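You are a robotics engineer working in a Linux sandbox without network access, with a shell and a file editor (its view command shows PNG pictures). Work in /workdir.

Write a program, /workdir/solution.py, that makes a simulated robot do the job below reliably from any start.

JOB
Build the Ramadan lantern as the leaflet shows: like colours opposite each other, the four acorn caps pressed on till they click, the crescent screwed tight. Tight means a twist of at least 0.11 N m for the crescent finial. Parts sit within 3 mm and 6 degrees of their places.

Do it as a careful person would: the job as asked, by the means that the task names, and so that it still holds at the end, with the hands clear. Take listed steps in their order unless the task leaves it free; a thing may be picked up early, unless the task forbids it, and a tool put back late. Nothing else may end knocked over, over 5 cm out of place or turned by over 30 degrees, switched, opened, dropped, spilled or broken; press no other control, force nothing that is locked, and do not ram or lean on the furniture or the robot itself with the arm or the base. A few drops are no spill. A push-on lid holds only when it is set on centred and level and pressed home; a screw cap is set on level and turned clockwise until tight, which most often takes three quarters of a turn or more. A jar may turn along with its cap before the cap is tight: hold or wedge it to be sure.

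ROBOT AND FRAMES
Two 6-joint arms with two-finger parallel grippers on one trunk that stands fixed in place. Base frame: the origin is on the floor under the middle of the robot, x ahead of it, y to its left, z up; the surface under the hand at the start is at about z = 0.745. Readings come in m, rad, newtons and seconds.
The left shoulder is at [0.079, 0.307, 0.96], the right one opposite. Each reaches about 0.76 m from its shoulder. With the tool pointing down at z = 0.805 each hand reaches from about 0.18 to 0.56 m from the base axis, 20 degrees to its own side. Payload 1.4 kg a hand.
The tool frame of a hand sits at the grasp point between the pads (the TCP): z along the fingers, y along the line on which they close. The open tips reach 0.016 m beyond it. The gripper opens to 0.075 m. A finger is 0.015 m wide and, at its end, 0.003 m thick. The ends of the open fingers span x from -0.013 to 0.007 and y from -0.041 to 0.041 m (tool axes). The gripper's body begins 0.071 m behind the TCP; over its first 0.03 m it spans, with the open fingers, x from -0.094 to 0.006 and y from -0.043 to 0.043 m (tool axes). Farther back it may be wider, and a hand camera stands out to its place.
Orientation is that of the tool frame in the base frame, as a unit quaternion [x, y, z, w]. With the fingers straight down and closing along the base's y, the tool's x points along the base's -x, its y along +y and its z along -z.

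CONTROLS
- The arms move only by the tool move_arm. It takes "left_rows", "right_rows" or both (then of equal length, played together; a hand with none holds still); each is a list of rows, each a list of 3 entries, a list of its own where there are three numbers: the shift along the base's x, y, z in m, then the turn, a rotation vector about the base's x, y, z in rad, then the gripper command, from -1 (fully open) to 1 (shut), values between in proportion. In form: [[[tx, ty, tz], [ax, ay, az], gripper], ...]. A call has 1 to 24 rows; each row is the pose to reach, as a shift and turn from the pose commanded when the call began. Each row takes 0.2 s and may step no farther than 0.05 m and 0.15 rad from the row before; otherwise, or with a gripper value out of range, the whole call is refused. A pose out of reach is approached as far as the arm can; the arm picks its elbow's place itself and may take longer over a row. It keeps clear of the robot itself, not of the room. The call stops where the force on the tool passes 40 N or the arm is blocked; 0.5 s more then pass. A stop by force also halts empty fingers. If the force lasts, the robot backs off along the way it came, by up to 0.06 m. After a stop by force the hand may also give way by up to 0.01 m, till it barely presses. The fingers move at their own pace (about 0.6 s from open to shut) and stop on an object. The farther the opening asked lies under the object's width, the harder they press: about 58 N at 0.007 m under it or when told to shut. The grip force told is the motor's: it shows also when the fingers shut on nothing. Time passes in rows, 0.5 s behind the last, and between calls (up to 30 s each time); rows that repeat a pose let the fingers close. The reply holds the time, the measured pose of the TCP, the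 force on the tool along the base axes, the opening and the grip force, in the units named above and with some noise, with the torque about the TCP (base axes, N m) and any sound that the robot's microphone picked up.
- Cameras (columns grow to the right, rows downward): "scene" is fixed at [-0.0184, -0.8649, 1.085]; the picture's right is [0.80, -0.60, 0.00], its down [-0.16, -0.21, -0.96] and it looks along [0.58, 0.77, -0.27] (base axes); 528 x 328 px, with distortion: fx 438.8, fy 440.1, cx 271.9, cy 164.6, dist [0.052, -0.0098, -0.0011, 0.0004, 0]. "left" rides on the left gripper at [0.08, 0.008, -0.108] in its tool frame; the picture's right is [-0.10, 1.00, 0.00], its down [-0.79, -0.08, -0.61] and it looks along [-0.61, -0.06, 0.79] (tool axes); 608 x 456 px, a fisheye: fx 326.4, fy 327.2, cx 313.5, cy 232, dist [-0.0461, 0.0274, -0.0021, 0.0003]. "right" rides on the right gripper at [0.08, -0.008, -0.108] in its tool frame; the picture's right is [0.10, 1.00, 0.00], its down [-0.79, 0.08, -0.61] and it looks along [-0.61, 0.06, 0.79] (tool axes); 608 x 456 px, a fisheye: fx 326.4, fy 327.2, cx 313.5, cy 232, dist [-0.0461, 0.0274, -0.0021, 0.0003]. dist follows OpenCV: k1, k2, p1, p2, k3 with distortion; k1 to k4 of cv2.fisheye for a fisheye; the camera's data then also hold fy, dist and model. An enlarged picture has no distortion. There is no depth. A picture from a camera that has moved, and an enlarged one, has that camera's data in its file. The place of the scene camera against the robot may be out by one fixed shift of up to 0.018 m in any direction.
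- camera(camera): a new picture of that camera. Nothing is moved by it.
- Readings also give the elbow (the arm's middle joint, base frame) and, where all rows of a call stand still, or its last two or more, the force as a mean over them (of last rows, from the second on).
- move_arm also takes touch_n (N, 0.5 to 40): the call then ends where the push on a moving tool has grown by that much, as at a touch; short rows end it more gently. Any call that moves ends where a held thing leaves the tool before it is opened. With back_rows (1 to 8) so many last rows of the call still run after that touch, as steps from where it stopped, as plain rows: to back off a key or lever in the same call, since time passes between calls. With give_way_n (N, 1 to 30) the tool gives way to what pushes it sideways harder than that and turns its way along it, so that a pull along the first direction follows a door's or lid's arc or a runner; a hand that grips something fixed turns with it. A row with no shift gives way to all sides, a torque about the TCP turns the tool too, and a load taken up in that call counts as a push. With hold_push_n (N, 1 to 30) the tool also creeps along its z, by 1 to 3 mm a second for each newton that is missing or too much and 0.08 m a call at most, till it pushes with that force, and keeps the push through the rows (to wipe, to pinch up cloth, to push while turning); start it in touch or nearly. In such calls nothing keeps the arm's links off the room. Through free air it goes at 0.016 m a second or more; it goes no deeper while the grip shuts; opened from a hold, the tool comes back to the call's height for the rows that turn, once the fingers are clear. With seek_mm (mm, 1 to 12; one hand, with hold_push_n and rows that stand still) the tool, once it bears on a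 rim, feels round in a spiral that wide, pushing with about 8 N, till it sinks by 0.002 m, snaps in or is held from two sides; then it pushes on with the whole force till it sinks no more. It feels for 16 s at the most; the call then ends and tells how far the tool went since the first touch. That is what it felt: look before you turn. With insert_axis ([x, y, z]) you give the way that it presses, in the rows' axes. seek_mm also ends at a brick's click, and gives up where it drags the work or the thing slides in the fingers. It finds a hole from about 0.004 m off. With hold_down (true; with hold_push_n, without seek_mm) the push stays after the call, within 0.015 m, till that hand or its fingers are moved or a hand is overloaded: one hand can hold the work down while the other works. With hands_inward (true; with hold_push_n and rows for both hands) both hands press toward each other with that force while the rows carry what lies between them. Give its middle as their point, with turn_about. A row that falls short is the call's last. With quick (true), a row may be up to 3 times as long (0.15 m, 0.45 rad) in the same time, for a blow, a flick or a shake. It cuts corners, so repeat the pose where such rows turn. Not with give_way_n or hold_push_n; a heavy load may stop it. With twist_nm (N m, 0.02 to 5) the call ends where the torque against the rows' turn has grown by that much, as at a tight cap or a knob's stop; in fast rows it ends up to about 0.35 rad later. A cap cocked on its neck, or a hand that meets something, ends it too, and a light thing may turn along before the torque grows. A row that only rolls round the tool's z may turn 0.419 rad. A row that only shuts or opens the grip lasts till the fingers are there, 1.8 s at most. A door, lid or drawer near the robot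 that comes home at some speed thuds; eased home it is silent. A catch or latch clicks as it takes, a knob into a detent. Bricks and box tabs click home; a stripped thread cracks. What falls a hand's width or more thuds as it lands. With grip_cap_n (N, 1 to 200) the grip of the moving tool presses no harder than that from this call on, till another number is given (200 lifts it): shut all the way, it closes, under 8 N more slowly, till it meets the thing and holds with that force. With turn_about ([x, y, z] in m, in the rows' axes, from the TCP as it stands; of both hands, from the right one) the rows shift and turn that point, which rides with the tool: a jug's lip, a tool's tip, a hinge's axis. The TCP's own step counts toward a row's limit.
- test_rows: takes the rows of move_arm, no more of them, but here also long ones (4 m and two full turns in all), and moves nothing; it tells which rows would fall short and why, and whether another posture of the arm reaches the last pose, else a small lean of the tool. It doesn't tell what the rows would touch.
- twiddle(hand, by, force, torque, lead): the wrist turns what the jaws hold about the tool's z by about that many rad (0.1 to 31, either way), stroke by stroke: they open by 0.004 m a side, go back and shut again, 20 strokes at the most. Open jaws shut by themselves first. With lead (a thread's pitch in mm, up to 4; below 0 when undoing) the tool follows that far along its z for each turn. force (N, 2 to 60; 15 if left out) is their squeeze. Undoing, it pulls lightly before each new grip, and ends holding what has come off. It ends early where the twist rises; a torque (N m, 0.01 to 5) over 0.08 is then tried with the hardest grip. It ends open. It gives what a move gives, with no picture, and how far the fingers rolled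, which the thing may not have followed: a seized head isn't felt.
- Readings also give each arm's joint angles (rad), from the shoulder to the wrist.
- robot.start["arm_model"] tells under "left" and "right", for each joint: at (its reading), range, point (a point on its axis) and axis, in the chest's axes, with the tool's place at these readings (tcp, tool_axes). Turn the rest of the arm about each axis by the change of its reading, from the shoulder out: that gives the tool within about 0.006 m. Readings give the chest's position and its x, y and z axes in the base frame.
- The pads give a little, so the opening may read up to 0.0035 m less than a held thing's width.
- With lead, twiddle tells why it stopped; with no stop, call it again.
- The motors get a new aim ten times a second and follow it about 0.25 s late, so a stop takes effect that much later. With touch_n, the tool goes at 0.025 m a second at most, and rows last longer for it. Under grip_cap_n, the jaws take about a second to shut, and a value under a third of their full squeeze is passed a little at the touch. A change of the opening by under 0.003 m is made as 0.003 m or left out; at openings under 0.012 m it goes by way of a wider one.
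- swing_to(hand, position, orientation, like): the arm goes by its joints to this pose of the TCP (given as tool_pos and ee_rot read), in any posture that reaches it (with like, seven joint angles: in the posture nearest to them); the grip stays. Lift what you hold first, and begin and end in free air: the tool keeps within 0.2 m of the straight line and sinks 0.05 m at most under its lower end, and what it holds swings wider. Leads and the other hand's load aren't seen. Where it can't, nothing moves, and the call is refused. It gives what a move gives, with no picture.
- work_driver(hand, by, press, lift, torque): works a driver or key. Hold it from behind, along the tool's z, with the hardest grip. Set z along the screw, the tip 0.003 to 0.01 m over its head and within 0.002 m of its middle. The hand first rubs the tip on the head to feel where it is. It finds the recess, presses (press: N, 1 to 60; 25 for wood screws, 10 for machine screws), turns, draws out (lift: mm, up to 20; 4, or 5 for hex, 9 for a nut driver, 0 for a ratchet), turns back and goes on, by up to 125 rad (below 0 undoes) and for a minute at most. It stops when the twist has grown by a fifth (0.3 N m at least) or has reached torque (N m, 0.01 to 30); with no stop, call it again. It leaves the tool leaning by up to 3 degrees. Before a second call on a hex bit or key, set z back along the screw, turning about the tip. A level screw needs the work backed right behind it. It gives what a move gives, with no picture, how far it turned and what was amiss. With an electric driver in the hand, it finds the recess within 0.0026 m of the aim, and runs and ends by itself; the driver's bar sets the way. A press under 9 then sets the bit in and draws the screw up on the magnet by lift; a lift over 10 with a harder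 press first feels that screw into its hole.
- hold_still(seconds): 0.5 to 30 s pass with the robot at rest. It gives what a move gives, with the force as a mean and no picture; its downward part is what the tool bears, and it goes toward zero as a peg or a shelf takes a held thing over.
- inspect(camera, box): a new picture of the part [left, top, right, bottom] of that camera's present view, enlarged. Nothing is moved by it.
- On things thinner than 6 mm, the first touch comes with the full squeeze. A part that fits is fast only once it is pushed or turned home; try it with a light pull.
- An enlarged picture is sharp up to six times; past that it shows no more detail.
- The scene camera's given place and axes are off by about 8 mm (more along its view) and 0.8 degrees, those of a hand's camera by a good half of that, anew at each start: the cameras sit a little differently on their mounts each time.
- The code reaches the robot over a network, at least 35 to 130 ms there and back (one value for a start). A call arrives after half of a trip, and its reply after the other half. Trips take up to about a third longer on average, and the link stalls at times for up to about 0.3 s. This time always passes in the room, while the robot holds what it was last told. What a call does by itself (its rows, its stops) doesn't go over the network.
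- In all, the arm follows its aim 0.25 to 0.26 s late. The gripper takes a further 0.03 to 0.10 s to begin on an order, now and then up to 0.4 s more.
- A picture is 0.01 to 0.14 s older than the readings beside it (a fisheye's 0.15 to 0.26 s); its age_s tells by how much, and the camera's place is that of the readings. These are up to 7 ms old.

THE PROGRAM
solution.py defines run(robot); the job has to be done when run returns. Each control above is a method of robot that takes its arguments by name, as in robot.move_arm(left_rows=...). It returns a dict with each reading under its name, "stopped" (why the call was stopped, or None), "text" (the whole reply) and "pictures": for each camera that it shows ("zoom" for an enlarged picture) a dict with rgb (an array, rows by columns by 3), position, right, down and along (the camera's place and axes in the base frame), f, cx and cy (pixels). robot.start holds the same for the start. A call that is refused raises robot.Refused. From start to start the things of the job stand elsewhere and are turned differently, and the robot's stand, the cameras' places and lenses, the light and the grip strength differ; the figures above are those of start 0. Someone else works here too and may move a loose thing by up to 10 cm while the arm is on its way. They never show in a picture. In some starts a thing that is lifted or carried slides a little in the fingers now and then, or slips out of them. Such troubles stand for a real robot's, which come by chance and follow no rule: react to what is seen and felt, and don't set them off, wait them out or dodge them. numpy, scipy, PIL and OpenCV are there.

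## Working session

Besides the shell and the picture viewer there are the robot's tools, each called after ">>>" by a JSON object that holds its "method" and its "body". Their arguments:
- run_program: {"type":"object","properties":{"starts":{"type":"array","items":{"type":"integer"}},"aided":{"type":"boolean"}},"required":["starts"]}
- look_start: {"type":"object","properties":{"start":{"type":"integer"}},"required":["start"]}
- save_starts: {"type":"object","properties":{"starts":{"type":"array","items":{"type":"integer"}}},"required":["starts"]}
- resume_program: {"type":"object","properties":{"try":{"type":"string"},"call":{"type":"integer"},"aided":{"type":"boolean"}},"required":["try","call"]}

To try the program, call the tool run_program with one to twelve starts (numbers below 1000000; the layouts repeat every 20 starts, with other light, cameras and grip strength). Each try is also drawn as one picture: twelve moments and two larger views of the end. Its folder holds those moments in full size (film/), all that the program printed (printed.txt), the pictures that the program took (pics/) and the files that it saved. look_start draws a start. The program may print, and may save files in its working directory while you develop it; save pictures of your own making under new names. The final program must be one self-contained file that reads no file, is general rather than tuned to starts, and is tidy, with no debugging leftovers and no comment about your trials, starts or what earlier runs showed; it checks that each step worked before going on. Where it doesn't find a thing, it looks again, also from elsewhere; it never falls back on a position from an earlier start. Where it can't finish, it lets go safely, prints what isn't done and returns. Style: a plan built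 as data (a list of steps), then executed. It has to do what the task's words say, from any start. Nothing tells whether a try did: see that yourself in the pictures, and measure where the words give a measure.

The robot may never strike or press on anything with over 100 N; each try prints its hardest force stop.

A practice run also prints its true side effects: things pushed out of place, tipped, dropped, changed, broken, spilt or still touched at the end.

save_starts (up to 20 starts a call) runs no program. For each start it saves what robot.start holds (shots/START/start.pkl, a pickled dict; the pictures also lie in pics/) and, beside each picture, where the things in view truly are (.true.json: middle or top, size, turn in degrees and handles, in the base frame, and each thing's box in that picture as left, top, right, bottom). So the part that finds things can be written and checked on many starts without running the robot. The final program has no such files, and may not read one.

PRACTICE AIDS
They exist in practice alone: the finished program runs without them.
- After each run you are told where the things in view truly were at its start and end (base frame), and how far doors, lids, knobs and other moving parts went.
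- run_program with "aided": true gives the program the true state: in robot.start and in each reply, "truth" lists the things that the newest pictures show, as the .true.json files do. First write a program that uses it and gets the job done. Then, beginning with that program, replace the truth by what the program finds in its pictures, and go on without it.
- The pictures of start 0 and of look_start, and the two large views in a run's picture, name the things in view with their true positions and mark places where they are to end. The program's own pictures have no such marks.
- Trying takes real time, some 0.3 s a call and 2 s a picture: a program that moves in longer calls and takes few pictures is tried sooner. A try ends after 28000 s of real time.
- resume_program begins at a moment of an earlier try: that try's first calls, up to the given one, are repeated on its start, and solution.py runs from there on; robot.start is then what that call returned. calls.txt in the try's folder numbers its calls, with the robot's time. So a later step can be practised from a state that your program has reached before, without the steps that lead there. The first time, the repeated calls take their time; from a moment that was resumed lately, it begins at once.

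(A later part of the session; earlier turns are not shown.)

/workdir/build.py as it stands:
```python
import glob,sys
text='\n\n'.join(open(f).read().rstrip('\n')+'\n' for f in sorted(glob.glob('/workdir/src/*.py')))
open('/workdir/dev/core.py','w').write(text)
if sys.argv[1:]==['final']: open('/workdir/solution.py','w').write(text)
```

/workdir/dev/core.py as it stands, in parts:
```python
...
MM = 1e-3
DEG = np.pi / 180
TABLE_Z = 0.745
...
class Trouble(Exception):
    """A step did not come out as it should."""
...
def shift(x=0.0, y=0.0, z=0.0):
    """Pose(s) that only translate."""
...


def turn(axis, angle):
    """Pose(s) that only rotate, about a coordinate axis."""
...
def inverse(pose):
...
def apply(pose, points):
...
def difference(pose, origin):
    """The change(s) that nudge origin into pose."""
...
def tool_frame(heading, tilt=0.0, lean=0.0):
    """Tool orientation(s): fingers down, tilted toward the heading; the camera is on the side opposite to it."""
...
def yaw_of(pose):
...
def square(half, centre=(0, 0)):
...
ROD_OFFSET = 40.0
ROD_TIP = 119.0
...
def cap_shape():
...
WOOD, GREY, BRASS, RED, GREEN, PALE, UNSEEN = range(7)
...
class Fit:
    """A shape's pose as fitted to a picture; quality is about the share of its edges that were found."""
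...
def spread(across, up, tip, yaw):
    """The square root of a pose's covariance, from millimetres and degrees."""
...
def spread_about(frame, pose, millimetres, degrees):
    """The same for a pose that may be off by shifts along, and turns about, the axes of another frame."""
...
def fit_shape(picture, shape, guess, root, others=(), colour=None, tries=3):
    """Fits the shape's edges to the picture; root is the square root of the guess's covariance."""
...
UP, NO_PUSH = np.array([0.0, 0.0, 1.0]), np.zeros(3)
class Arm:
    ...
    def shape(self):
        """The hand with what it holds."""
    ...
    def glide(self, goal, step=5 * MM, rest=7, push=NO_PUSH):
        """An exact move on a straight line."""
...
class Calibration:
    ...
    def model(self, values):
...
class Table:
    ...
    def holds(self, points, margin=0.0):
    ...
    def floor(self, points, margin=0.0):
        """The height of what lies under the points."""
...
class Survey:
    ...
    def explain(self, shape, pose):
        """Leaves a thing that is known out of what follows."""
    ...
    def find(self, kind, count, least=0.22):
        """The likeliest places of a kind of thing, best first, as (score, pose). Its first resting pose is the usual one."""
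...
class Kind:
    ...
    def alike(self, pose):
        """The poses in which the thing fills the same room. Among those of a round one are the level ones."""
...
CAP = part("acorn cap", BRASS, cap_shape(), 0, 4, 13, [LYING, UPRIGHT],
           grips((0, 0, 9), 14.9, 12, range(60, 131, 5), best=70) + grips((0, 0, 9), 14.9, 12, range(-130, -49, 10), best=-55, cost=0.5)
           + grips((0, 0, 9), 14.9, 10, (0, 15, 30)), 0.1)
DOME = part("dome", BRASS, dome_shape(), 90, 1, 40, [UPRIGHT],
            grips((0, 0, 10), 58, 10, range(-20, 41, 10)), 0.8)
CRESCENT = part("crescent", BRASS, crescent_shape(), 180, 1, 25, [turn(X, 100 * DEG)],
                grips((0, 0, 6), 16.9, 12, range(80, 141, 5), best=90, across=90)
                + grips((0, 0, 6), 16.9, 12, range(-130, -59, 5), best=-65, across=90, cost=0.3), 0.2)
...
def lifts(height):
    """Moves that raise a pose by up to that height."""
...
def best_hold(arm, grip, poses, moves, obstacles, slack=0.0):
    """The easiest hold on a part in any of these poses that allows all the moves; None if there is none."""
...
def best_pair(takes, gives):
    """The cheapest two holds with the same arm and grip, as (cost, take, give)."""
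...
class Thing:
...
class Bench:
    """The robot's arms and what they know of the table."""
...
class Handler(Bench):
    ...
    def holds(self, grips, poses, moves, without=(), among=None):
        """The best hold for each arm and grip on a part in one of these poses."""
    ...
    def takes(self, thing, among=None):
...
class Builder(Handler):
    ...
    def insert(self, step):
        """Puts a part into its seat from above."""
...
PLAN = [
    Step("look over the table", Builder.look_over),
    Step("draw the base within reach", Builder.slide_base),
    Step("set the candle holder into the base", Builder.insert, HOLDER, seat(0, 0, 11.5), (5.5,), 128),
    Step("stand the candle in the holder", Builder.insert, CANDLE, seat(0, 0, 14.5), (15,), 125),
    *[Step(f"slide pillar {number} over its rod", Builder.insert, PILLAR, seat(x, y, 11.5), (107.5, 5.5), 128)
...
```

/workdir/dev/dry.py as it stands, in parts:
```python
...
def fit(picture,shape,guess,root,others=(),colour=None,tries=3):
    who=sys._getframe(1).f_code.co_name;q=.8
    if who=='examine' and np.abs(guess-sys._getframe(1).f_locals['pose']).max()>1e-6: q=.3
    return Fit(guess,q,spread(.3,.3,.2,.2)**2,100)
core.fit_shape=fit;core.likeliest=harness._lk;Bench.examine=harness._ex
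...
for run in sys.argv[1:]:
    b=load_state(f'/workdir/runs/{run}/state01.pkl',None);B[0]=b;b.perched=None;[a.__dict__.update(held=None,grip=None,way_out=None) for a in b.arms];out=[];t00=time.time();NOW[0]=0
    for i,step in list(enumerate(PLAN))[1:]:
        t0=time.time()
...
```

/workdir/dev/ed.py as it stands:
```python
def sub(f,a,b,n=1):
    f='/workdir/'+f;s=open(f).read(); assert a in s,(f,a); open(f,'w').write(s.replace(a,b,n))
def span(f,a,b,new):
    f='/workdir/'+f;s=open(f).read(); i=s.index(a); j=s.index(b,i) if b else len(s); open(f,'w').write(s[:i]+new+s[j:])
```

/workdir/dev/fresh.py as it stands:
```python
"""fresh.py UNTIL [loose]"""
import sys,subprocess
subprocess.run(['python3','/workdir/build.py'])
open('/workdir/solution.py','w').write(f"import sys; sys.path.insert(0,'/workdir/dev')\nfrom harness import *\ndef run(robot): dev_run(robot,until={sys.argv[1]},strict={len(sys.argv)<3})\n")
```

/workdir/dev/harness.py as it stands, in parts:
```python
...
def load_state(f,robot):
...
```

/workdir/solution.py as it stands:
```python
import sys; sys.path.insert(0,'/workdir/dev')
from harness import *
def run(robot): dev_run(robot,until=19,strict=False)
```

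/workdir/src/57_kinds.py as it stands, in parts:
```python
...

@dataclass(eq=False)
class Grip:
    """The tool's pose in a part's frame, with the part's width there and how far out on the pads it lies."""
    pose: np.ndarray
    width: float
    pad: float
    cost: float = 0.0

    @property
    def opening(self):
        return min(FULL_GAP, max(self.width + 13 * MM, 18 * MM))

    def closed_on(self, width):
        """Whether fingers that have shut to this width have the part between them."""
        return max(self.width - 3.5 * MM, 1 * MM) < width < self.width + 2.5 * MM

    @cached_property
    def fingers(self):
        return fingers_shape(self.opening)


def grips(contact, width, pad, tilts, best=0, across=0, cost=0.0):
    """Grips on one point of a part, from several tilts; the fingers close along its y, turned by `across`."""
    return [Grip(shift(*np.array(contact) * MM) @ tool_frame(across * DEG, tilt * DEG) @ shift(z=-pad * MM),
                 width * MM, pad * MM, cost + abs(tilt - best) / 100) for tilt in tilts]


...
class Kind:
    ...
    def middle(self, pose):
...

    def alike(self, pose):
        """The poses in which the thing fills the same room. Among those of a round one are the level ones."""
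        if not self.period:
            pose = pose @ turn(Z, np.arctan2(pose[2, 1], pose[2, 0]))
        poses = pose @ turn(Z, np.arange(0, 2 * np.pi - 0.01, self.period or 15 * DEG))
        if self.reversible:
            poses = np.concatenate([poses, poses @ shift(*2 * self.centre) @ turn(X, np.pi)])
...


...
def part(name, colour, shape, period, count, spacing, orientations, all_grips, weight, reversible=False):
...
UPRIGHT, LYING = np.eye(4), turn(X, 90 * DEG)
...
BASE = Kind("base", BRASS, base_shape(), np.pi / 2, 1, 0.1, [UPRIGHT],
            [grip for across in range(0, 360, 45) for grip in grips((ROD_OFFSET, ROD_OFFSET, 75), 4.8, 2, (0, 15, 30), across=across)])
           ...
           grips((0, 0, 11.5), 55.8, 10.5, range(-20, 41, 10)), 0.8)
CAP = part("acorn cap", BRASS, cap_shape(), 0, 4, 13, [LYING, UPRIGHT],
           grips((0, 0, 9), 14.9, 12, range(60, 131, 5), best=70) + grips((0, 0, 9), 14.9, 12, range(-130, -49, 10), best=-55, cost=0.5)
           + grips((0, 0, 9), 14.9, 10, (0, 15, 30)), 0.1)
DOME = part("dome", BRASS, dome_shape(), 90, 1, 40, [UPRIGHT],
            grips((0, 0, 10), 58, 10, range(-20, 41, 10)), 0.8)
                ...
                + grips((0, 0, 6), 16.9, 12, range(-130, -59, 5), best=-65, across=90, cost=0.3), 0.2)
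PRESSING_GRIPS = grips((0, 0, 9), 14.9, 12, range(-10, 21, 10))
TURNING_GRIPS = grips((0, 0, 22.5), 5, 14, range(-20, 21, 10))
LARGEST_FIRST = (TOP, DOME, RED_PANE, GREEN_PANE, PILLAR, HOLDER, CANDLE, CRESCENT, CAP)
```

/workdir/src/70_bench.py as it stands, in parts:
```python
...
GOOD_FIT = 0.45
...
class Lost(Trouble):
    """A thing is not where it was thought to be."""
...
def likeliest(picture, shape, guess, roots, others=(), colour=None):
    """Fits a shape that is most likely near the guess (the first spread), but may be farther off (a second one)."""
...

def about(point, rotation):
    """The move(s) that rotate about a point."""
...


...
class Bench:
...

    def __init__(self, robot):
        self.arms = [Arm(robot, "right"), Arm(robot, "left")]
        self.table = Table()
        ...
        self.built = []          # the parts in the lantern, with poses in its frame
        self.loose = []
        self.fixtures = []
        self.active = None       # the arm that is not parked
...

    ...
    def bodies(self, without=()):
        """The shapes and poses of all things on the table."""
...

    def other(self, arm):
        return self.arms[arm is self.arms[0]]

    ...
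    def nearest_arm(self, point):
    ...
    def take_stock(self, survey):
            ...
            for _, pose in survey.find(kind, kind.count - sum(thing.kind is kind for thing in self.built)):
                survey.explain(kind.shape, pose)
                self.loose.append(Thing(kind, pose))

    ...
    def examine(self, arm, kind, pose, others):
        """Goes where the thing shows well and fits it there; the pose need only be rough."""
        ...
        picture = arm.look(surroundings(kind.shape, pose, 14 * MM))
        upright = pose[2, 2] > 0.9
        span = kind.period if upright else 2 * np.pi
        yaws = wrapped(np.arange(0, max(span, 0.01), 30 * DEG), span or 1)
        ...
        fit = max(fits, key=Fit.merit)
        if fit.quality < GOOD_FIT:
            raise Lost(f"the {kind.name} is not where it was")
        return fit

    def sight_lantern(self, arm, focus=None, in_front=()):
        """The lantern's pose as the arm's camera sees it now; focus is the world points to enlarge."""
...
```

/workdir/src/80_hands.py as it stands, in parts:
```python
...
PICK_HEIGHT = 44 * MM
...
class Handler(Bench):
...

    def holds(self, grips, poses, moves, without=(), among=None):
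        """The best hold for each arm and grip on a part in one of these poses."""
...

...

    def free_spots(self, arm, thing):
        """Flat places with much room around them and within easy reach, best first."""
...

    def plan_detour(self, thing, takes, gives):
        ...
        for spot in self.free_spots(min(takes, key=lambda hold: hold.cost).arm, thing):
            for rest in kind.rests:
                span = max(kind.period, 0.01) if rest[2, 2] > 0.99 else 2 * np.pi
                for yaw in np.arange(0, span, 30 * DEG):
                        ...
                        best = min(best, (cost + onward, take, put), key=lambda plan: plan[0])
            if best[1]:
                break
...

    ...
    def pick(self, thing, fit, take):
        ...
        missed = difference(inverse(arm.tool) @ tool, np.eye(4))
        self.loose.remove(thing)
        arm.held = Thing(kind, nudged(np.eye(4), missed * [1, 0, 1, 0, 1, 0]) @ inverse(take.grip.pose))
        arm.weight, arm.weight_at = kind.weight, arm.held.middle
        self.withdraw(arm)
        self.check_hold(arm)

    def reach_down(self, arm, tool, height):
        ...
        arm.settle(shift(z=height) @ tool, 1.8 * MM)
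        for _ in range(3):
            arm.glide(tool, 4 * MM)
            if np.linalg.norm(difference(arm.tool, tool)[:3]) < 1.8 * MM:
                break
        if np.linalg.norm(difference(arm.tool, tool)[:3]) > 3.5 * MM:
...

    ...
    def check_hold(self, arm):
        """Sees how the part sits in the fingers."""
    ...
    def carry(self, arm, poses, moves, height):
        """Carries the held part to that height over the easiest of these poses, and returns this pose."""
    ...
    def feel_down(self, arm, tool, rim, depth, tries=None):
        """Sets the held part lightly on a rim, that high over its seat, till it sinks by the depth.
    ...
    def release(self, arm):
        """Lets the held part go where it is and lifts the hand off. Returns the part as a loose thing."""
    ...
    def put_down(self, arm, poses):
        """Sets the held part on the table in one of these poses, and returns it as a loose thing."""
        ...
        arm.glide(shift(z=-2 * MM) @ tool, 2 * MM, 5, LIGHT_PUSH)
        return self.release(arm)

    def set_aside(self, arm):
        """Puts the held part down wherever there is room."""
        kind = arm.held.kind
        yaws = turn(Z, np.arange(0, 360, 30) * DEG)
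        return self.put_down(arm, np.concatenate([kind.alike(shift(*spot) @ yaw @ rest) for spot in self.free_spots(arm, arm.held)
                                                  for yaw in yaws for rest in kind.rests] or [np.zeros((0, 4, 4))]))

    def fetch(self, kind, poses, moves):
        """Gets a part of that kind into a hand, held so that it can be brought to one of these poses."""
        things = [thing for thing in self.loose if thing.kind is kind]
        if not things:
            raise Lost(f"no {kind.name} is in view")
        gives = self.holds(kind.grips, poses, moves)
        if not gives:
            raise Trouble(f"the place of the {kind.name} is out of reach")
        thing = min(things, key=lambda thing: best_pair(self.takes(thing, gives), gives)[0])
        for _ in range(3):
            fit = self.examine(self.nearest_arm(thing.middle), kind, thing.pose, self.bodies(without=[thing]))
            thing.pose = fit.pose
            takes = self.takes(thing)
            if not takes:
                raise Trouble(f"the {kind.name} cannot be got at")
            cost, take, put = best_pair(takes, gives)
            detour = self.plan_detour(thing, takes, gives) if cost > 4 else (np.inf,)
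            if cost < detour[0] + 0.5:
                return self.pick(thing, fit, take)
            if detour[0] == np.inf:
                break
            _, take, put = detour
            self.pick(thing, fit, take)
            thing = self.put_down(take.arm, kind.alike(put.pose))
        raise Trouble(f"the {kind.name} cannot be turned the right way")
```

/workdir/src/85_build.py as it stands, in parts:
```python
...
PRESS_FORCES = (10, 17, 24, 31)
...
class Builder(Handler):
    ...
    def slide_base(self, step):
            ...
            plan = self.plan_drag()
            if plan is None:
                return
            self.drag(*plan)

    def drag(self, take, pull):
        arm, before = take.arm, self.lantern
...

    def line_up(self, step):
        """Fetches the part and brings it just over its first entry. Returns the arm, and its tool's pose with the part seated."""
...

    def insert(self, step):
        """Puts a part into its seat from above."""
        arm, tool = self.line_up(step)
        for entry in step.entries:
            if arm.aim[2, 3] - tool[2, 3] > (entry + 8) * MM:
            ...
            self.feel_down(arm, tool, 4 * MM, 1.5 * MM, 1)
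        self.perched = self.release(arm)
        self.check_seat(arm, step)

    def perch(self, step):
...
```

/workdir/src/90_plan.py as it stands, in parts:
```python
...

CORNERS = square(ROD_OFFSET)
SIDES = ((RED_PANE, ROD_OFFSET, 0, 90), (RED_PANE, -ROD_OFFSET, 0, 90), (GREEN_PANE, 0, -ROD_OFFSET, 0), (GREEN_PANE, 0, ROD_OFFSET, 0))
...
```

```bash
cd /workdir && export OMP_NUM_THREADS=1 OPENBLAS_NUM_THREADS=1 && cat > /tmp/a7.py <<'E'
import sys; sys.path.insert(0,'/workdir/dev')
from harness import *
for run in sys.argv[1:]:
    b=load_state(f'/workdir/runs/{run}/state01.pkl',None);[a.__dict__.update(held=None,grip=None,way_out=None) for a in b.arms]
    b.lantern=shift(.355,b.lantern[1,3]/3,TABLE_Z)@turn(Z,yaw_of(b.lantern))
    b.built=[Thing(s.kind,s.seat) for s in PLAN[2:13]];b.loose=[t for t in b.loose if t.kind in (CAP,DOME,CRESCENT)]
    print(run,[a.model.stand[:3,3] for a in b.arms],b.table.near,b.table.right,[(p[:2,3],h) for p,h in b.table.trays])
    gi=lambda h:(h.arm.name[0],round(np.degrees(np.arctan2(-h.grip.pose[2,0],-h.grip.pose[2,2]))))
    for t in b.loose:
        print('  ',t.kind.name,t.pose[:3,3],'axis',round(np.degrees(np.arctan2(t.pose[1,2],t.pose[0,2]))),' '.join('%s%d'%gi(h) for h in b.takes(t)) if t.kind is not DOME else '')
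    for s in PLAN[13:17]:
        P=b.lantern@s.seat;print('   rod',P[:2,3],' '.join('%s%d'%gi(h) for h in b.holds(CAP.grips,b.lantern@CAP.alike(s.seat),lifts(s.clear*MM))))
E
python3 /tmp/a7.py 022_start14 022_start5 021_start0 022_start11
```

```text
022_start14 [array([ 0.06 , -0.3  ,  0.958]), array([0.06 , 0.3  , 0.959])] 0.156 -0.48000000000000004 [(array([ 0.388, -0.205]), array([0.15 , 0.159])), (array([0.396, 0.373]), array([0.148, 0.159]))]
   dome [ 0.461 -0.245  0.75 ] axis 0 
   crescent [ 0.505 -0.291  0.76 ] axis -69 r80 r85 r90 r95 r100 r105 r110 r115 r120 r125 r130 r135 r-90 r-85
   acorn cap [ 0.562 -0.321  0.752] axis -95 
   acorn cap [ 0.416 -0.299  0.757] axis -106 r60 r65 r70 r75 r80 r85 r90 r95 r100 r105 r110 r115 r120 r-80 r-70 r-60
   acorn cap [ 0.258 -0.341  0.757] axis 82 
   acorn cap [ 0.405 -0.229  0.757] axis -141 r-90 r-80 r-70 r-60 r-50
   rod [0.396 0.073] r15 r30 l60 l65 l70 l75 l80 l85 l-50 l0 l15 l30
   rod [0.316 0.074] r-50 r0 r15 r30 l60 l65 l70 l75 l80 l85 l-50 l0 l15 l30
   rod [ 0.314 -0.006] r60 r65 r70 r75 r80 r85 r-50 r0 r15 r30 l-50 l0 l15 l30
   rod [ 0.394 -0.007] r60 r65 r70 r75 r80 r85 r-50 r0 r15 r30 l0 l15 l30
022_start5 [array([ 0.06 , -0.3  ,  0.961]), array([0.06, 0.3 , 0.96])] 0.213 -0.639 [(array([ 0.451, -0.364]), array([0.149, 0.16 ])), (array([0.463, 0.228]), array([0.158, 0.149]))]
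   dome [ 0.523 -0.401  0.75 ] axis 0 
   crescent [ 0.412 -0.49   0.76 ] axis -143 r80 r85 r90 r95 r100 r105 r110 r115 r-125 r-120 r-115 r-110 r-105 r-100 r-95 r-90 r-85 r-80 r-75 r-70 r-65 r-60
   acorn cap [ 0.394 -0.425  0.757] axis 105 r60 r65 r70 r75 r80 r-120 r-110 r-100 r-90 r-80 r-70 r-60 r-50
   acorn cap [ 0.34  -0.485  0.757] axis 105 r-110 r-100 r-90 r-80 r-70 r-60 r-50
   acorn cap [ 0.451 -0.368  0.757] axis -164 r-100 r-90 r-80 r-70 r-60 r-50
   acorn cap [ 0.567 -0.447  0.757] axis -56 r110 r115 r120 r125 r130
   rod [0.401 0.001] r0 r15 r30 l60 l65 l70 l75 l80 l85 l-50 l0 l15 l30
   rod [0.323 0.015] r-50 r0 r15 r30 l60 l65 l70 l75 l80 l85 l-50 l0 l15 l30
   rod [ 0.309 -0.064] r60 r65 r70 r75 r80 r85 r-50 r0 r15 r30 l-50 l0 l15 l30
   rod [ 0.387 -0.078] r60 r65 r70 r75 r80 r85 r-50 r0 r15 r30 l15 l30
021_start0 [array([ 0.06 , -0.301,  0.96 ]), array([0.06 , 0.301, 0.96 ])] 0.198 -0.651 [(array([ 0.43 , -0.377]), array([0.159, 0.147])), (array([0.438, 0.218]), array([0.159, 0.148]))]
   dome [ 0.535 -0.487  0.75 ] axis 0 
   crescent [ 0.342 -0.31   0.76 ] axis 39 r80 r85 r90 r95 r100 r105 r110 r115 r120 r125 r130 r135 r140
   acorn cap [ 0.604 -0.343  0.752] axis -95 
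   acorn cap [ 0.307 -0.371  0.75 ] axis 0 r0 r15 r30
   acorn cap [ 0.556 -0.353  0.757] axis -95 
   acorn cap [ 0.347 -0.397  0.75 ] axis 0 r0 r15 r30
   rod [0.334 0.026] r60 r65 r70 r75 r-50 r0 r15 r30 l60 l65 l70 l75 l80 l-50 l0 l15 l30
   rod [ 0.303 -0.048] r60 r65 r70 r75 r80 r-50 r0 r15 r30 l-50 l0 l15 l30
   rod [ 0.376 -0.079] r60 r65 r70 r75 r80 r85 r-50 r0 r15 r30 l15 l30
   rod [ 0.407 -0.005] r0 r15 r30 l60 l65 l70 l75 l80 l85 l-50 l0 l15 l30
022_start11 [array([ 0.06 , -0.303,  0.96 ]), array([0.06 , 0.303, 0.96 ])] 0.252 -0.453 [(array([ 0.495, -0.166]), array([0.159, 0.148])), (array([0.495, 0.42 ]), array([0.149, 0.162]))]
   dome [ 0.599 -0.255  0.75 ] axis 0 
   crescent [ 0.494 -0.192  0.76 ] axis -83 r80 r85 r90 r95 r100 r105 r110 r115 r120 r125 r130 r135 r140 r-130 r-125 r-120 r-115 r-110 r-105 r-100 r-95 r-90 r-85 r-80 r-75 r-70 r-65 r-60
   acorn cap [ 0.489 -0.239  0.757] axis -141 r-100 r-90 r-80 r-70 r-60 r-50
   acorn cap [ 0.435 -0.297  0.757] axis -79 r75 r80 r85 r90 r95 r100 r105 r110 r115 r120 r125 r130 r-120 r-110 r-100 r-90 r-80
   acorn cap [ 0.396 -0.173  0.757] axis -106 r60 r65 r70 r75 r80 r-120 r-110 r-100 r-90 r-80 r-70 r-60 r-50
   acorn cap [ 0.426 -0.177  0.757] axis -106 r60 r65 r70 r75 r80 r85 r-120 r-110 r-100 r-90 r-80 r-70 r-60 r-50
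   rod [0.378 0.092] r15 r30 l60 l65 l70 l75 l80 l85 l-50 l0 l15 l30
   rod [0.303 0.063] r-50 r0 r15 r30 l60 l65 l70 l75 l80 l-50 l0 l15 l30
   rod [ 0.332 -0.011] r60 r65 r70 r75 r80 r85 r-50 r0 r15 r30 l70 l75 l80 l-50 l0 l15 l30
   rod [0.407 0.018] r60 r65 r70 r75 r80 r85 r-50 r0 r15 r30 l0 l15 l30
```

```bash
cd /workdir && export OMP_NUM_THREADS=1 OPENBLAS_NUM_THREADS=1 && grep -n "perched" src/*.py | head -3 && PYTHONPATH=dev python3 - <<'E'
from ed import *
f='src/57_kinds.py'
span(f,'def grips(','''@dataclass(eq=False)
class Kind''','''def grips(contact, width, pad, tilts, best=0, across=0, lean=0, cost=0.0):
    """Grips on one point of a part, from several tilts; the fingers close along its y, turned by across and lean."""
    return [Grip(shift(*np.array(contact) * MM) @ tool_frame(across * DEG, tilt * DEG, lean * DEG) @ shift(z=-pad * MM),
                 width * MM, pad * MM, cost + abs(tilt - best) / 100) for tilt in tilts]


''')
span(f,'CAP = part(','DOME = part(','''PRESSING_GRIPS = grips((0, 0, 9), 14.9, 12, range(-10, 31, 10))
CAP = part("acorn cap", BRASS, cap_shape(), 0, 4, 13, [LYING, UPRIGHT],
           PRESSING_GRIPS + grips((0, 0, 9), 14.9, 12, range(60, 131, 5), best=70)
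           + grips((0, 0, 9), 14.9, 12, range(-130, -49, 10), best=-55, cost=0.5)
           + grips((0, 0, 9), 14.9, 14.5, (-110, -90, -70, 70, 90, 110), cost=1)
           + [grip for lean in (90, -90) for grip in grips((0, 0, 10), 20, 12, [0], lean=lean, cost=2)], 0.1)
''')
sub(f,'''PRESSING_GRIPS = grips((0, 0, 9), 14.9, 12, range(-10, 21, 10))
''','')
sub(f,'''    def alike(self, pose):''','''    def ways_to_rest(self, place, yaw=0.0):
        """The poses in which the thing can rest at a place, a twelfth of a turn apart."""
        spans = [max(self.period, 0.01) if rest[2, 2] > 0.99 else 2 * np.pi for rest in self.rests]
        return np.concatenate([shift(*place) @ turn(Z, yaw + np.arange(0, span - 0.005, 30 * DEG)) @ rest
                               for rest, span in zip(self.rests, spans)])

    def alike(self, pose):''')
f='src/70_bench.py'
span(f,'''        upright = pose[2, 2] > 0.9
''','''        if fit.quality < GOOD_FIT:
            raise Lost(f"the {kind.name} is not where it was")''','''        if kind is not BASE and self.on_lantern(middle):
            roots = spread_about(shift(*middle), pose, (2, 2, 2), (2, 2, 4)), spread_about(shift(*middle), pose, (4, 4, 5), (8, 8, 15))
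            fit = likeliest(picture, kind.shape, pose, roots, others, kind.colour)
        else:
            guesses = kind.ways_to_rest([*middle[:2], self.table.floor(middle)], yaw_of(pose))
            fit = max((fit_resting(picture, kind, guess, others, 1 + 6 // len(guesses)) for guess in guesses), key=Fit.merit)
''')
sub(f,'''def about(point''','''def fit_resting(picture, kind, guess, others, tries):
    """Fits a thing that rests on the table about there; one that does not rest in its usual way counts for less."""
    upright = guess[2, 2] > 0.99
    root = spread_about(shift(*kind.middle(guess)), guess, (6, 6, 0.7 if upright else 1.5), (0.4, 0.4, 12) if upright else (7, 7, 12))
    fit = fit_shape(picture, kind.shape, guess, root, others, kind.colour, tries)
    fit.quality -= 0.07 * (abs(guess[2, 2] - kind.rests[0][2, 2]) > 0.5)
    return fit


def about(point''')
sub(f,'''    def other(self, arm):''','''    def on_lantern(self, point):
        return np.abs(apply(inverse(self.lantern), point)[:2]).max() < 60 * MM

    @property
    def perched(self):
        """The part that has been let go on the lantern and is not known to be in its seat, if there is one."""
        return next((thing for thing in self.loose if self.on_lantern(thing.middle)), None)

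    def other(self, arm):''')
span(f,'''        self.loose = []
        for kind in LARGEST_FIRST:''','''                survey.explain(kind.shape, pose)
''','''        self.loose = [self.perched] if self.perched else []
        known = self.built + self.loose
        for kind in LARGEST_FIRST:
            for _, pose in survey.find(kind, kind.count - sum(thing.kind is kind for thing in known)):
''')
f='src/80_hands.py'
span(f,'    def holds(self','    def free_spots','''    def holds(self, grips, poses, moves, without=(), among=None, slack=0.0):
        """The best hold for each arm and grip on a part in one of these poses."""
        found = []
        for arm in self.arms:
            obstacles = self.obstacles(arm, without)
            found += [best_hold(arm, grip, poses, moves, obstacles, slack) for grip in grips
                      if among is None or any(hold.arm is arm and hold.grip is grip for hold in among)]
        return [hold for hold in found if hold]

    def lift_for(self, thing):
        """How far a thing has to be lifted to be free."""
        if thing is not self.perched:
            return PICK_HEIGHT
        return max(PICK_HEIGHT, TABLE_Z + (ROD_TIP + 20) * MM - apply(thing.pose, thing.kind.shape.corners)[:, 2].min())

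    def takes(self, thing, among=None):
        """The holds by which a thing can be taken up; in a tight spot, also those that may brush its neighbours."""
        there = thing.kind.grips, thing.kind.alike(thing.pose), lifts(self.lift_for(thing))
        return self.holds(*there, among=among) or ([] if among else self.holds(*there, slack=2.5 * MM))

''')
span(f,'''            for rest in kind.rests:
                span =''','''            if best[1]:''','''            for pose in kind.ways_to_rest(spot):
                there = kind.grips, kind.alike(pose), lifts(PICK_HEIGHT), [thing]
                onward = best_pair(self.holds(*there, gives), gives)[0]
                if onward < best[0]:
                    cost, take, put = best_pair(takes, self.holds(*there, takes))
                    best = min(best, (cost + onward, take, put), key=lambda plan: plan[0])
''')
sub(f,'''        self.loose.remove(thing)
        arm.held =''','''        arm.way_out = tool[2, 3] + self.lift_for(thing)
        self.loose.remove(thing)
        arm.held =''')
span(f,'''        yaws = turn(Z, np.arange(0, 360, 30) * DEG)''','''        for _ in range(3):
            fit = self.examine''','''        poses = [kind.alike(pose) for spot in self.free_spots(arm, arm.held) for pose in kind.ways_to_rest(spot)]
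        return self.put_down(arm, np.reshape(poses, (-1, 4, 4)))

    def fetch(self, kind, grips, poses, moves):
        """Gets a part of that kind into a hand, in one of the grips and so that it can be brought to one of the poses."""
        things = [thing for thing in ([self.perched] if self.perched else self.loose) if thing.kind is kind]
        if not things:
            raise Lost(f"no {kind.name} is in view")
        gives = self.holds(grips, poses, moves, things)
        if not gives:
            raise Trouble(f"the place of the {kind.name} is out of reach")
        thing = min(things, key=lambda thing: min(best_pair(self.takes(thing, gives), gives)[0], 10 + self.random.random()))
''')
sub(f,'''        for _ in range(3):
            fit = self.examine(self.nearest_arm(thing.middle), kind, thing.pose, self.bodies(without=[thing]))
            thing.pose = fit.pose
''','''        for _ in range(3):
            fit = self.locate(thing)
''')
f='src/70_bench.py'
sub(f,'''    def sight_lantern(self''','''    def locate(self, thing):
        """Looks at a loose thing closely. If it is not there, it is struck off."""
        try:
            fit = self.examine(self.nearest_arm(thing.middle), thing.kind, thing.pose, self.bodies(without=[thing]))
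        except Lost:
            self.loose.remove(thing)
            raise
        thing.pose = fit.pose
        return fit

    def sight_lantern(self''')
f='src/85_build.py'
span(f,'''    def __init__(self, robot):
        super''','''    @property
    def holder''','')
sub(f,'''            if plan is None:
                return
            self.drag(*plan)
''','''            if plan is None:
                break
            self.drag(*plan)
        self.lantern = max(BASE.alike(self.lantern), key=lambda pose: pose[0, 0])
''')
span(f,'''    def line_up(self''','''        self.check_hold(arm)
        if step.kind.flat''','''    def line_up(self, step, grips, seats):
        """Fetches the part and brings it just over one of the seats. Returns the arm, and its tool's pose with the part seated."""
        seats, moves = np.concatenate([step.kind.alike(seat) for seat in seats]), lifts(step.clear * MM)
        if not self.holder:
            self.fetch(step.kind, grips, self.lantern @ seats, moves)
        arm = self.holder
        seat = inverse(self.lantern) @ self.carry(arm, self.lantern @ seats, moves, step.clear * MM)
''')
sub(f,'''        arm, tool = self.line_up(step)
        for entry in step.entries:''','''        if self.perched and self.seated(step):
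            return
        arm, tool = self.line_up(step, step.kind.grips, [step.seat])
        for entry in step.entries:''')
span(f,'''        self.perched = self.release(arm)
        self.check_seat(arm, step)
''',None,'''        self.release(arm)
        self.check_seat(arm, step)

    def perch(self, step, seats):
        """Stands a part loosely on one of some pins, so that it can be taken again from above."""
        arm, tool = self.line_up(step, step.kind.grips, seats)
        self.feel_down(arm, tool, step.entries[0] * MM, 2 * MM)
        self.release(arm)

    def press_on(self, step):
        """Presses a cap onto its rod till it clicks. To get it upright, it is first stood on the handiest of the bare rods."""
        if not self.perched and not (self.holder and self.holder.grip in PRESSING_GRIPS):
            rods = turn(Z, np.arange(4) * np.pi / 2) @ step.seat
            self.perch(step, [rod for rod in rods if not any(np.allclose(rod[:3, 3], thing.pose[:3, 3]) for thing in self.built)])
        arm, tool = self.line_up(step, PRESSING_GRIPS, [step.seat])
        self.feel_down(arm, tool, step.entries[0] * MM, 2 * MM)
        tool, arm.heard = arm.tool, ""
        for force in PRESS_FORCES:
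            if "click" not in arm.heard:
                arm.glide(tool, rest=2, push=-force * UP)
        arm.glide(arm.tool, rest=0)
        self.release(arm)
        if "click" not in arm.heard:
            raise Trouble(f"the {step.kind.name} does not click")
        self.check_seat(arm, step)

    def screw_on(self, step):
        """Stands the crescent on its stud and turns it clockwise from above, stroke by stroke, till it is tight."""
        if not self.perched:
            self.perch(step, [step.seat])
        raise Trouble("todo")

    def seated(self, step):
        """Looks from another place whether the part on the lantern sits in its seat after all."""
        self.locate(self.perched)
        try:
            self.check_seat(self.active, step)
        except Trouble:
            return False
        return True

    def check_seat(self, arm, step):
        """Makes sure that the part which has been let go sits in its seat."""
        thing = self.loose[-1] if self.perched is None else self.perched
        lantern, picture = self.sight_lantern(arm)
        seat = min(lantern @ step.kind.alike(step.seat), key=lambda pose: np.abs(pose - thing.pose).sum())
        roots = spread(0.5, 0.5, 0.4, 1), spread(1.5, 4, 2, 3)
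        fit = likeliest(picture, step.kind.shape, seat, roots, self.bodies(without=[thing]), step.kind.colour)
        off = difference(fit.pose, seat)
        if fit.quality < GOOD_FIT or np.linalg.norm(off[:2]) > 3 * MM or off[2] > 2.5 * MM:
            raise Trouble(f"the {step.kind.name} does not sit in its place")
        self.loose.remove(thing)
        self.built.append(Thing(step.kind, step.seat))
''')
sub('src/90_plan.py','CORNERS = square(ROD_OFFSET)','CORNERS = square(ROD_OFFSET)[[0, 3, 1, 2]]   # the far ones first')
sub('dev/dry.py','b.perched=None;','')
sub('dev/dry.py','b.perched=None\n            for a','pass\n            for a')
sub('dev/dry.py',"""    if who=='examine' and np.abs(guess-sys._getframe(1).f_locals['pose']).max()>1e-6: q=.3
""","""    if who=='fit_resting': guess=sys._getframe(3).f_locals['pose']
""")
E
python3 dev/fresh.py 19 loose; python3 dev/dry.py 022_start14 | tail -32; python3 dev/dry.py 022_start5 021_start0 021_start11
```

```text
src/85_build.py:35:        self.perched = None      # a loose thing that has been let go on the lantern
src/85_build.py:155:        self.perched = self.release(arm)
src/85_build.py:160:        if not self.perched:
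 > carry tilt -0 head -0 room 0.14
12 lay the top plate over the rods 0.5s 516
 > grasp acorn cap right at [ 0.413 -0.309  0.757] tilt -20 head -106 cost 0.57
 > carry tilt 70 head 60 room 0.30
 > grasp acorn cap left at [ 0.312 -0.01   0.871] tilt 0 head 48 cost 0.63
 > carry tilt 0 head -135 room 0.35
13 press acorn cap 1 onto its rod 6.5s 590
 > grasp acorn cap right at [ 0.397 -0.235  0.757] tilt 40 head 39 cost 1.39
 > carry tilt -50 head -75 room 0.40
 > grasp acorn cap right at [ 0.392 -0.01   0.87 ] tilt 0 head -59 cost 0.68
 > carry tilt 0 head -60 room 0.28
14 press acorn cap 2 onto its rod 5.3s 663
 > grasp acorn cap right at [ 0.259 -0.331  0.757] tilt -20 head 82 cost 2.39
 > carry tilt 70 head 60 room 0.29
 > grasp acorn cap left at [ 0.312 -0.01   0.871] tilt 0 head 48 cost 0.63
 > carry tilt -0 head -45 room 0.38
15 press acorn cap 3 onto its rod 5.6s 733
 > grasp acorn cap right at [ 0.561 -0.331  0.752] tilt 15 head -5 cost 0.64
 > put_down [ 0.34  -0.14   0.757]
 > carry tilt 15 head 90 room 0.76
 > grasp acorn cap right at [ 0.35  -0.14   0.754] tilt -20 head 0 cost 0.83
 > carry tilt 70 head 60 room 0.29
 > grasp acorn cap left at [ 0.312 -0.01   0.871] tilt 0 head 48 cost 0.63
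 > carry tilt 0 head -150 room 0.36
16 press acorn cap 4 onto its rod 4.5s 838
 > grasp dome right at [ 0.461 -0.245  0.787] tilt 30 head -0 cost 0.69
 > carry tilt 30 head 90 room 0.52
17 set the dome into the collar 0.4s 877
 > grasp crescent right at [ 0.513 -0.311  0.756] tilt -15 head -69 cost 0.89
 > carry tilt 85 head 90 room 0.50
18 screw the crescent onto the dome 0.4s 912
022_start14 [0.353 0.03 ] cpu 32 sim 912 ['18:todo']
022_start5 [ 0.355 -0.018] cpu 26 sim 873 ['18:todo']
021_start0 [ 0.357 -0.018] cpu 28 sim 903 ['18:todo']
021_start11 [0.36  0.084] cpu 26 sim 923 ['18:todo']
```

```bash
cd /workdir && export OMP_NUM_THREADS=1 OPENBLAS_NUM_THREADS=1 && PYTHONPATH=dev python3 - <<'E'
from ed import *
sub('src/85_build.py','''        raise Trouble("todo")
''','')
E
python3 dev/fresh.py 19 loose
```

```text
(no output)
```

>>> {"method": "run_program", "body": {"starts": [0,11,14,5]}}

```text
start 0: the program ran to its end; ended at 1291 s after 623 calls; force stops 0; side effects: none; picture: runs/023_start0/film.png
truly, at the start (base frame, m): brass lantern base middle [0.446, -0.078, 0.805], turned -113.0 degrees; grooved pillar middle [0.349, 0.107, 0.797], turned -90.0 degrees; grooved pillar middle [0.413, 0.107, 0.797], turned -90.0 degrees; grooved pillar middle [0.477, 0.107, 0.797], turned -90.0 degrees; grooved pillar middle [0.541, 0.107, 0.797], turned -90.0 degrees; red glass pane middle [0.385, 0.307, 0.794], turned -90.0 degrees; green glass pane middle [0.385, 0.202, 0.794], turned -90.0 degrees; green glass pane middle [0.505, 0.307, 0.794], turned -90.0 degrees; red glass pane middle [0.505, 0.202, 0.794], turned -90.0 degrees; candle holder middle [0.436, -0.394, 0.759], turned 167.0 degrees; battery candle middle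 [0.374, -0.35, 0.781], turned 69.0 degrees; lantern top plate middle [0.487, -0.303, 0.758], turned -90.0 degrees; lantern dome middle [0.541, -0.486, 0.786], turned -128.0 degrees; acorn cap middle [0.313, -0.367, 0.757], turned 33.0 degrees; acorn cap middle [0.354, -0.397, 0.757], turned 136.0 degrees; acorn cap middle [0.611, -0.35, 0.752], turned 13.0 degrees
truly, at the end (base frame, m): brass lantern base middle [0.358, -0.021, 0.805], turned -151.0 degrees; grooved pillar middle [0.374, 0.033, 0.804], turned -63.0 degrees; grooved pillar middle [0.412, -0.037, 0.804], turned -151.0 degrees; grooved pillar middle [0.304, -0.005, 0.804], turned -151.0 degrees; grooved pillar middle [0.342, -0.075, 0.804], turned -151.0 degrees; red glass pane middle [0.393, -0.002, 0.806], turned 118.0 degrees; green glass pane middle [0.376, -0.056, 0.806], turned 28.0 degrees; green glass pane middle [0.34, 0.014, 0.806], turned -151.0 degrees; red glass pane middle [0.323, -0.04, 0.806], turned -62.0 degrees; lantern top plate middle [0.358, -0.021, 0.86], turned 118.0 degrees; lantern dome middle [0.541, -0.486, 0.786], turned -128.0 degrees; acorn cap middle [0.313, -0.367, 0.757], turned 33.0 degrees; acorn cap middle [0.317, 0.047, 0.752], turned -150.0 degrees; acorn cap middle [0.611, -0.35, 0.752], turned 13.0 degrees; acorn cap middle [0.563, -0.361, 0.757], turned 1.0 degrees; crescent finial middle [0.368, -0.294, 0.756], turned 129.0 degrees
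While trying to slide a green pane into the grooves: the green pane does not go in
While trying to press acorn cap 1 onto its rod: the acorn cap does not click
While trying to press acorn cap 1 onto its rod: the lantern is not where it was
While trying to press acorn cap 1 onto its rod: the acorn cap does not click
While trying to press acorn cap 1 onto its rod: the acorn cap does not click
While trying to press acorn cap 1 onto its rod: the acorn cap does not click
While trying to press acorn cap 1 onto its rod: the acorn cap does not click
step 13 press acorn cap 1 onto its rod : 6 tries have failed

start 11: the program ran to its end; ended at 1397 s after 685 calls; force stops 0; side effects: fanous crescent is still touched; picture: runs/023_start11/film.png
truly, at the start (base frame, m): brass lantern base middle [0.503, 0.124, 0.805], turned -68.0 degrees; grooved pillar middle [0.4, 0.305, 0.797], turned -88.0 degrees; grooved pillar middle [0.464, 0.307, 0.797], turned -88.0 degrees; grooved pillar middle [0.528, 0.308, 0.797], turned -88.0 degrees; grooved pillar middle [0.592, 0.31, 0.797], turned -88.0 degrees; red glass pane middle [0.43, 0.506, 0.794], turned -88.0 degrees; green glass pane middle [0.433, 0.401, 0.794], turned -88.0 degrees; green glass pane middle [0.55, 0.509, 0.794], turned -88.0 degrees; red glass pane middle [0.553, 0.404, 0.794], turned -88.0 degrees; candle holder middle [0.397, -0.045, 0.759], turned 26.0 degrees; battery candle middle [0.46, -0.101, 0.781], turned 15.0 degrees; lantern top plate middle [0.559, -0.075, 0.758], turned -4.0 degrees; lantern dome middle [0.603, -0.251, 0.786], turned 30.0 degrees; acorn cap middle [0.445, -0.303, 0.757], turned 20.0 degrees; acorn cap middle [0.489, -0.24, 0.757], turned 117.0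 degrees; acorn cap middle [0.398, -0.18, 0.757], turned -11.0 degrees
truly, at the end (base frame, m): brass lantern base middle [0.386, 0.08, 0.805], turned -42.0 degrees; grooved pillar middle [0.443, 0.083, 0.804], turned -132.0 degrees; grooved pillar middle [0.389, 0.024, 0.804], turned -132.0 degrees; grooved pillar middle [0.383, 0.136, 0.804], turned -132.0 degrees; grooved pillar middle [0.329, 0.077, 0.804], turned -132.0 degrees; red glass pane middle [0.416, 0.053, 0.806], turned -132.0 degrees; green glass pane middle [0.413, 0.109, 0.806], turned 138.0 degrees; red glass pane middle [0.357, 0.107, 0.806], turned -132.0 degrees; candle holder middle [0.386, 0.079, 0.766], turned 17.0 degrees; battery candle middle [0.386, 0.079, 0.791], turned 51.0 degrees; lantern top plate middle [0.385, 0.08, 0.86], turned 48.0 degrees; lantern dome middle [0.603, -0.251, 0.786], turned 30.0 degrees; acorn cap middle [0.446, -0.304, 0.757], turned 21.0 degrees; acorn cap middle [0.49, -0.241, 0.757], turned 118.0 degrees; acorn cap middle [0.443, 0.083, 0.865], turned 14.0 degrees; acorn cap middle [0.428, -0.184, 0.757], turned 140.0 degrees
While trying to stand the candle in the holder: the candle is not in the fingers as it should be
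While trying to stand the candle in the holder: the candle is not in the fingers as it should be
While trying to press acorn cap 1 onto its rod: something is in the fingers' way
While trying to press acorn cap 1 onto its rod: the acorn cap does not click
While trying to press acorn cap 1 onto its rod: the acorn cap does not click
While trying to press acorn cap 1 onto its rod: the acorn cap is not in the fingers as it should be
While trying to press acorn cap 1 onto its rod: the left arm was stopped: stopped in row 6 (left hand): the held thing left the tool; the commanded pose is now the measured one
While trying to press acorn cap 1 onto its rod: something is in the fingers' way
step 13 press acorn cap 1 onto its rod : 6 tries have failed

start 14: the program ran to its end; ended at 1357 s after 656 calls; force stops 0; side effects: none; picture: runs/023_start14/film.png
truly, at the start (base frame, m): brass lantern base middle [0.424, 0.096, 0.805], turned -91.0 degrees; grooved pillar middle [0.299, 0.257, 0.797], turned -90.0 degrees; grooved pillar middle [0.363, 0.257, 0.797], turned -90.0 degrees; grooved pillar middle [0.427, 0.257, 0.797], turned -90.0 degrees; grooved pillar middle [0.491, 0.257, 0.797], turned -90.0 degrees; red glass pane middle [0.335, 0.457, 0.794], turned -90.0 degrees; green glass pane middle [0.335, 0.352, 0.794], turned -90.0 degrees; green glass pane middle [0.455, 0.457, 0.794], turned -90.0 degrees; red glass pane middle [0.455, 0.352, 0.794], turned -90.0 degrees; candle holder middle [0.342, -0.119, 0.759], turned 35.0 degrees; battery candle middle [0.337, -0.184, 0.781], turned -53.0 degrees; lantern top plate middle [0.45, -0.114, 0.758], turned 178.0 degrees; lantern dome middle [0.46, -0.248, 0.786], turned -88.0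 degrees; acorn cap middle [0.399, -0.234, 0.757], turned 44.0 degrees; acorn cap middle [0.414, -0.309, 0.757], turned -107.0 degrees; acorn cap middle [0.561, -0.329, 0.752], turned 1.0 degrees
truly, at the end (base frame, m): brass lantern base middle [0.375, 0.045, 0.805], turned -85.0 degrees; grooved pillar middle [0.331, 0.081, 0.804], turned 5.0 degrees; grooved pillar middle [0.411, 0.089, 0.804], turned -85.0 degrees; grooved pillar middle [0.419, 0.009, 0.804], turned -84.0 degrees; grooved pillar middle [0.339, 0.001, 0.804], turned -175.0 degrees; red glass pane middle [0.415, 0.048, 0.806], turned 95.0 degrees; green glass pane middle [0.379, 0.005, 0.806], turned -175.0 degrees; green glass pane middle [0.372, 0.085, 0.806], turned -175.0 degrees; red glass pane middle [0.335, 0.042, 0.806], turned 95.0 degrees; lantern top plate middle [0.375, 0.044, 0.86], turned -85.0 degrees; lantern dome middle [0.46, -0.248, 0.786], turned -88.0 degrees; acorn cap middle [0.397, 0.088, 0.864], turned 164.0 degrees; acorn cap middle [0.416, -0.31, 0.757], turned -20.0 degrees; acorn cap middle [0.561, -0.329, 0.752], turned 1.0 degrees; acorn cap middle [0.261, -0.334, 0.757], turned -175.0 degrees; crescent finial middle [0.513, -0.312, 0.756], turned 25.0 degrees
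While trying to press acorn cap 1 onto its rod: the acorn cap does not click
While trying to press acorn cap 1 onto its rod: the fingers missed the acorn cap
While trying to press acorn cap 1 onto its rod: the acorn cap does not click
While trying to press acorn cap 1 onto its rod: the fingers missed the acorn cap
While trying to press acorn cap 1 onto its rod: the fingers missed the acorn cap
While trying to press acorn cap 1 onto its rod: the acorn cap does not click
step 13 press acorn cap 1 onto its rod : 6 tries have failed

start 5: the program ran to its end; ended at 1526 s after 718 calls; force stops 0; side effects: fanous acorn0 is still touched; picture: runs/023_start5/film.png
truly, at the start (base frame, m): brass lantern base middle [0.454, -0.094, 0.805], turned -100.0 degrees; grooved pillar middle [0.357, 0.119, 0.797], turned -91.0 degrees; grooved pillar middle [0.421, 0.118, 0.797], turned -91.0 degrees; grooved pillar middle [0.485, 0.117, 0.797], turned -91.0 degrees; grooved pillar middle [0.549, 0.116, 0.797], turned -91.0 degrees; red glass pane middle [0.397, 0.318, 0.794], turned -91.0 degrees; green glass pane middle [0.395, 0.213, 0.794], turned -91.0 degrees; green glass pane middle [0.517, 0.316, 0.794], turned -91.0 degrees; red glass pane middle [0.515, 0.211, 0.794], turned -91.0 degrees; candle holder middle [0.351, -0.267, 0.759], turned -86.0 degrees; battery candle middle [0.382, -0.351, 0.781], turned -41.0 degrees; lantern top plate middle [0.487, -0.287, 0.758], turned -86.0 degrees; lantern dome middle [0.516, -0.4, 0.786], turned -86.0 degrees; acorn cap middle [0.437, -0.368, 0.757], turned 127.0 degrees; acorn cap middle [0.385, -0.414, 0.757], turned -155.0 degrees; acorn cap middle [0.331, -0.472, 0.757], turned 11.0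 degrees
truly, at the end (base frame, m): brass lantern base middle [0.363, -0.007, 0.805], turned -58.0 degrees; grooved pillar middle [0.376, 0.048, 0.804], turned -148.0 degrees; grooved pillar middle [0.418, -0.02, 0.804], turned -150.0 degrees; grooved pillar middle [0.307, 0.006, 0.804], turned -148.0 degrees; grooved pillar middle [0.349, -0.062, 0.804], turned -148.0 degrees; red glass pane middle [0.397, 0.014, 0.806], turned 122.0 degrees; green glass pane middle [0.383, -0.042, 0.806], turned 32.0 degrees; red glass pane middle [0.329, -0.028, 0.806], turned -58.0 degrees; candle holder middle [0.363, -0.008, 0.766], turned -7.0 degrees; battery candle middle [0.363, -0.008, 0.791], turned 50.0 degrees; lantern top plate middle [0.363, -0.008, 0.86], turned 122.0 degrees; lantern dome middle [0.516, -0.4, 0.786], turned -86.0 degrees; acorn cap middle [0.377, 0.043, 0.884], turned -159.0 degrees; acorn cap middle [0.376, 0.048, 0.865], turned 169.0 degrees; acorn cap middle [0.331, -0.472, 0.757], turned 11.0 degrees; acorn cap middle [0.567, -0.451, 0.757], turned -8.0 degrees
While trying to press acorn cap 1 onto its rod: the acorn cap does not click
While trying to press acorn cap 1 onto its rod: the acorn cap does not click
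While trying to press acorn cap 1 onto its rod: the acorn cap does not click
While trying to press acorn cap 1 onto its rod: something is in the fingers' way
While trying to press acorn cap 1 onto its rod: the left arm was stopped: stopped in row 12 (left hand): the held thing left the tool; the commanded pose is now the measured one
While trying to press acorn cap 1 onto its rod: the acorn cap does not go in
step 13 press acorn cap 1 onto its rod : 6 tries have failed
```

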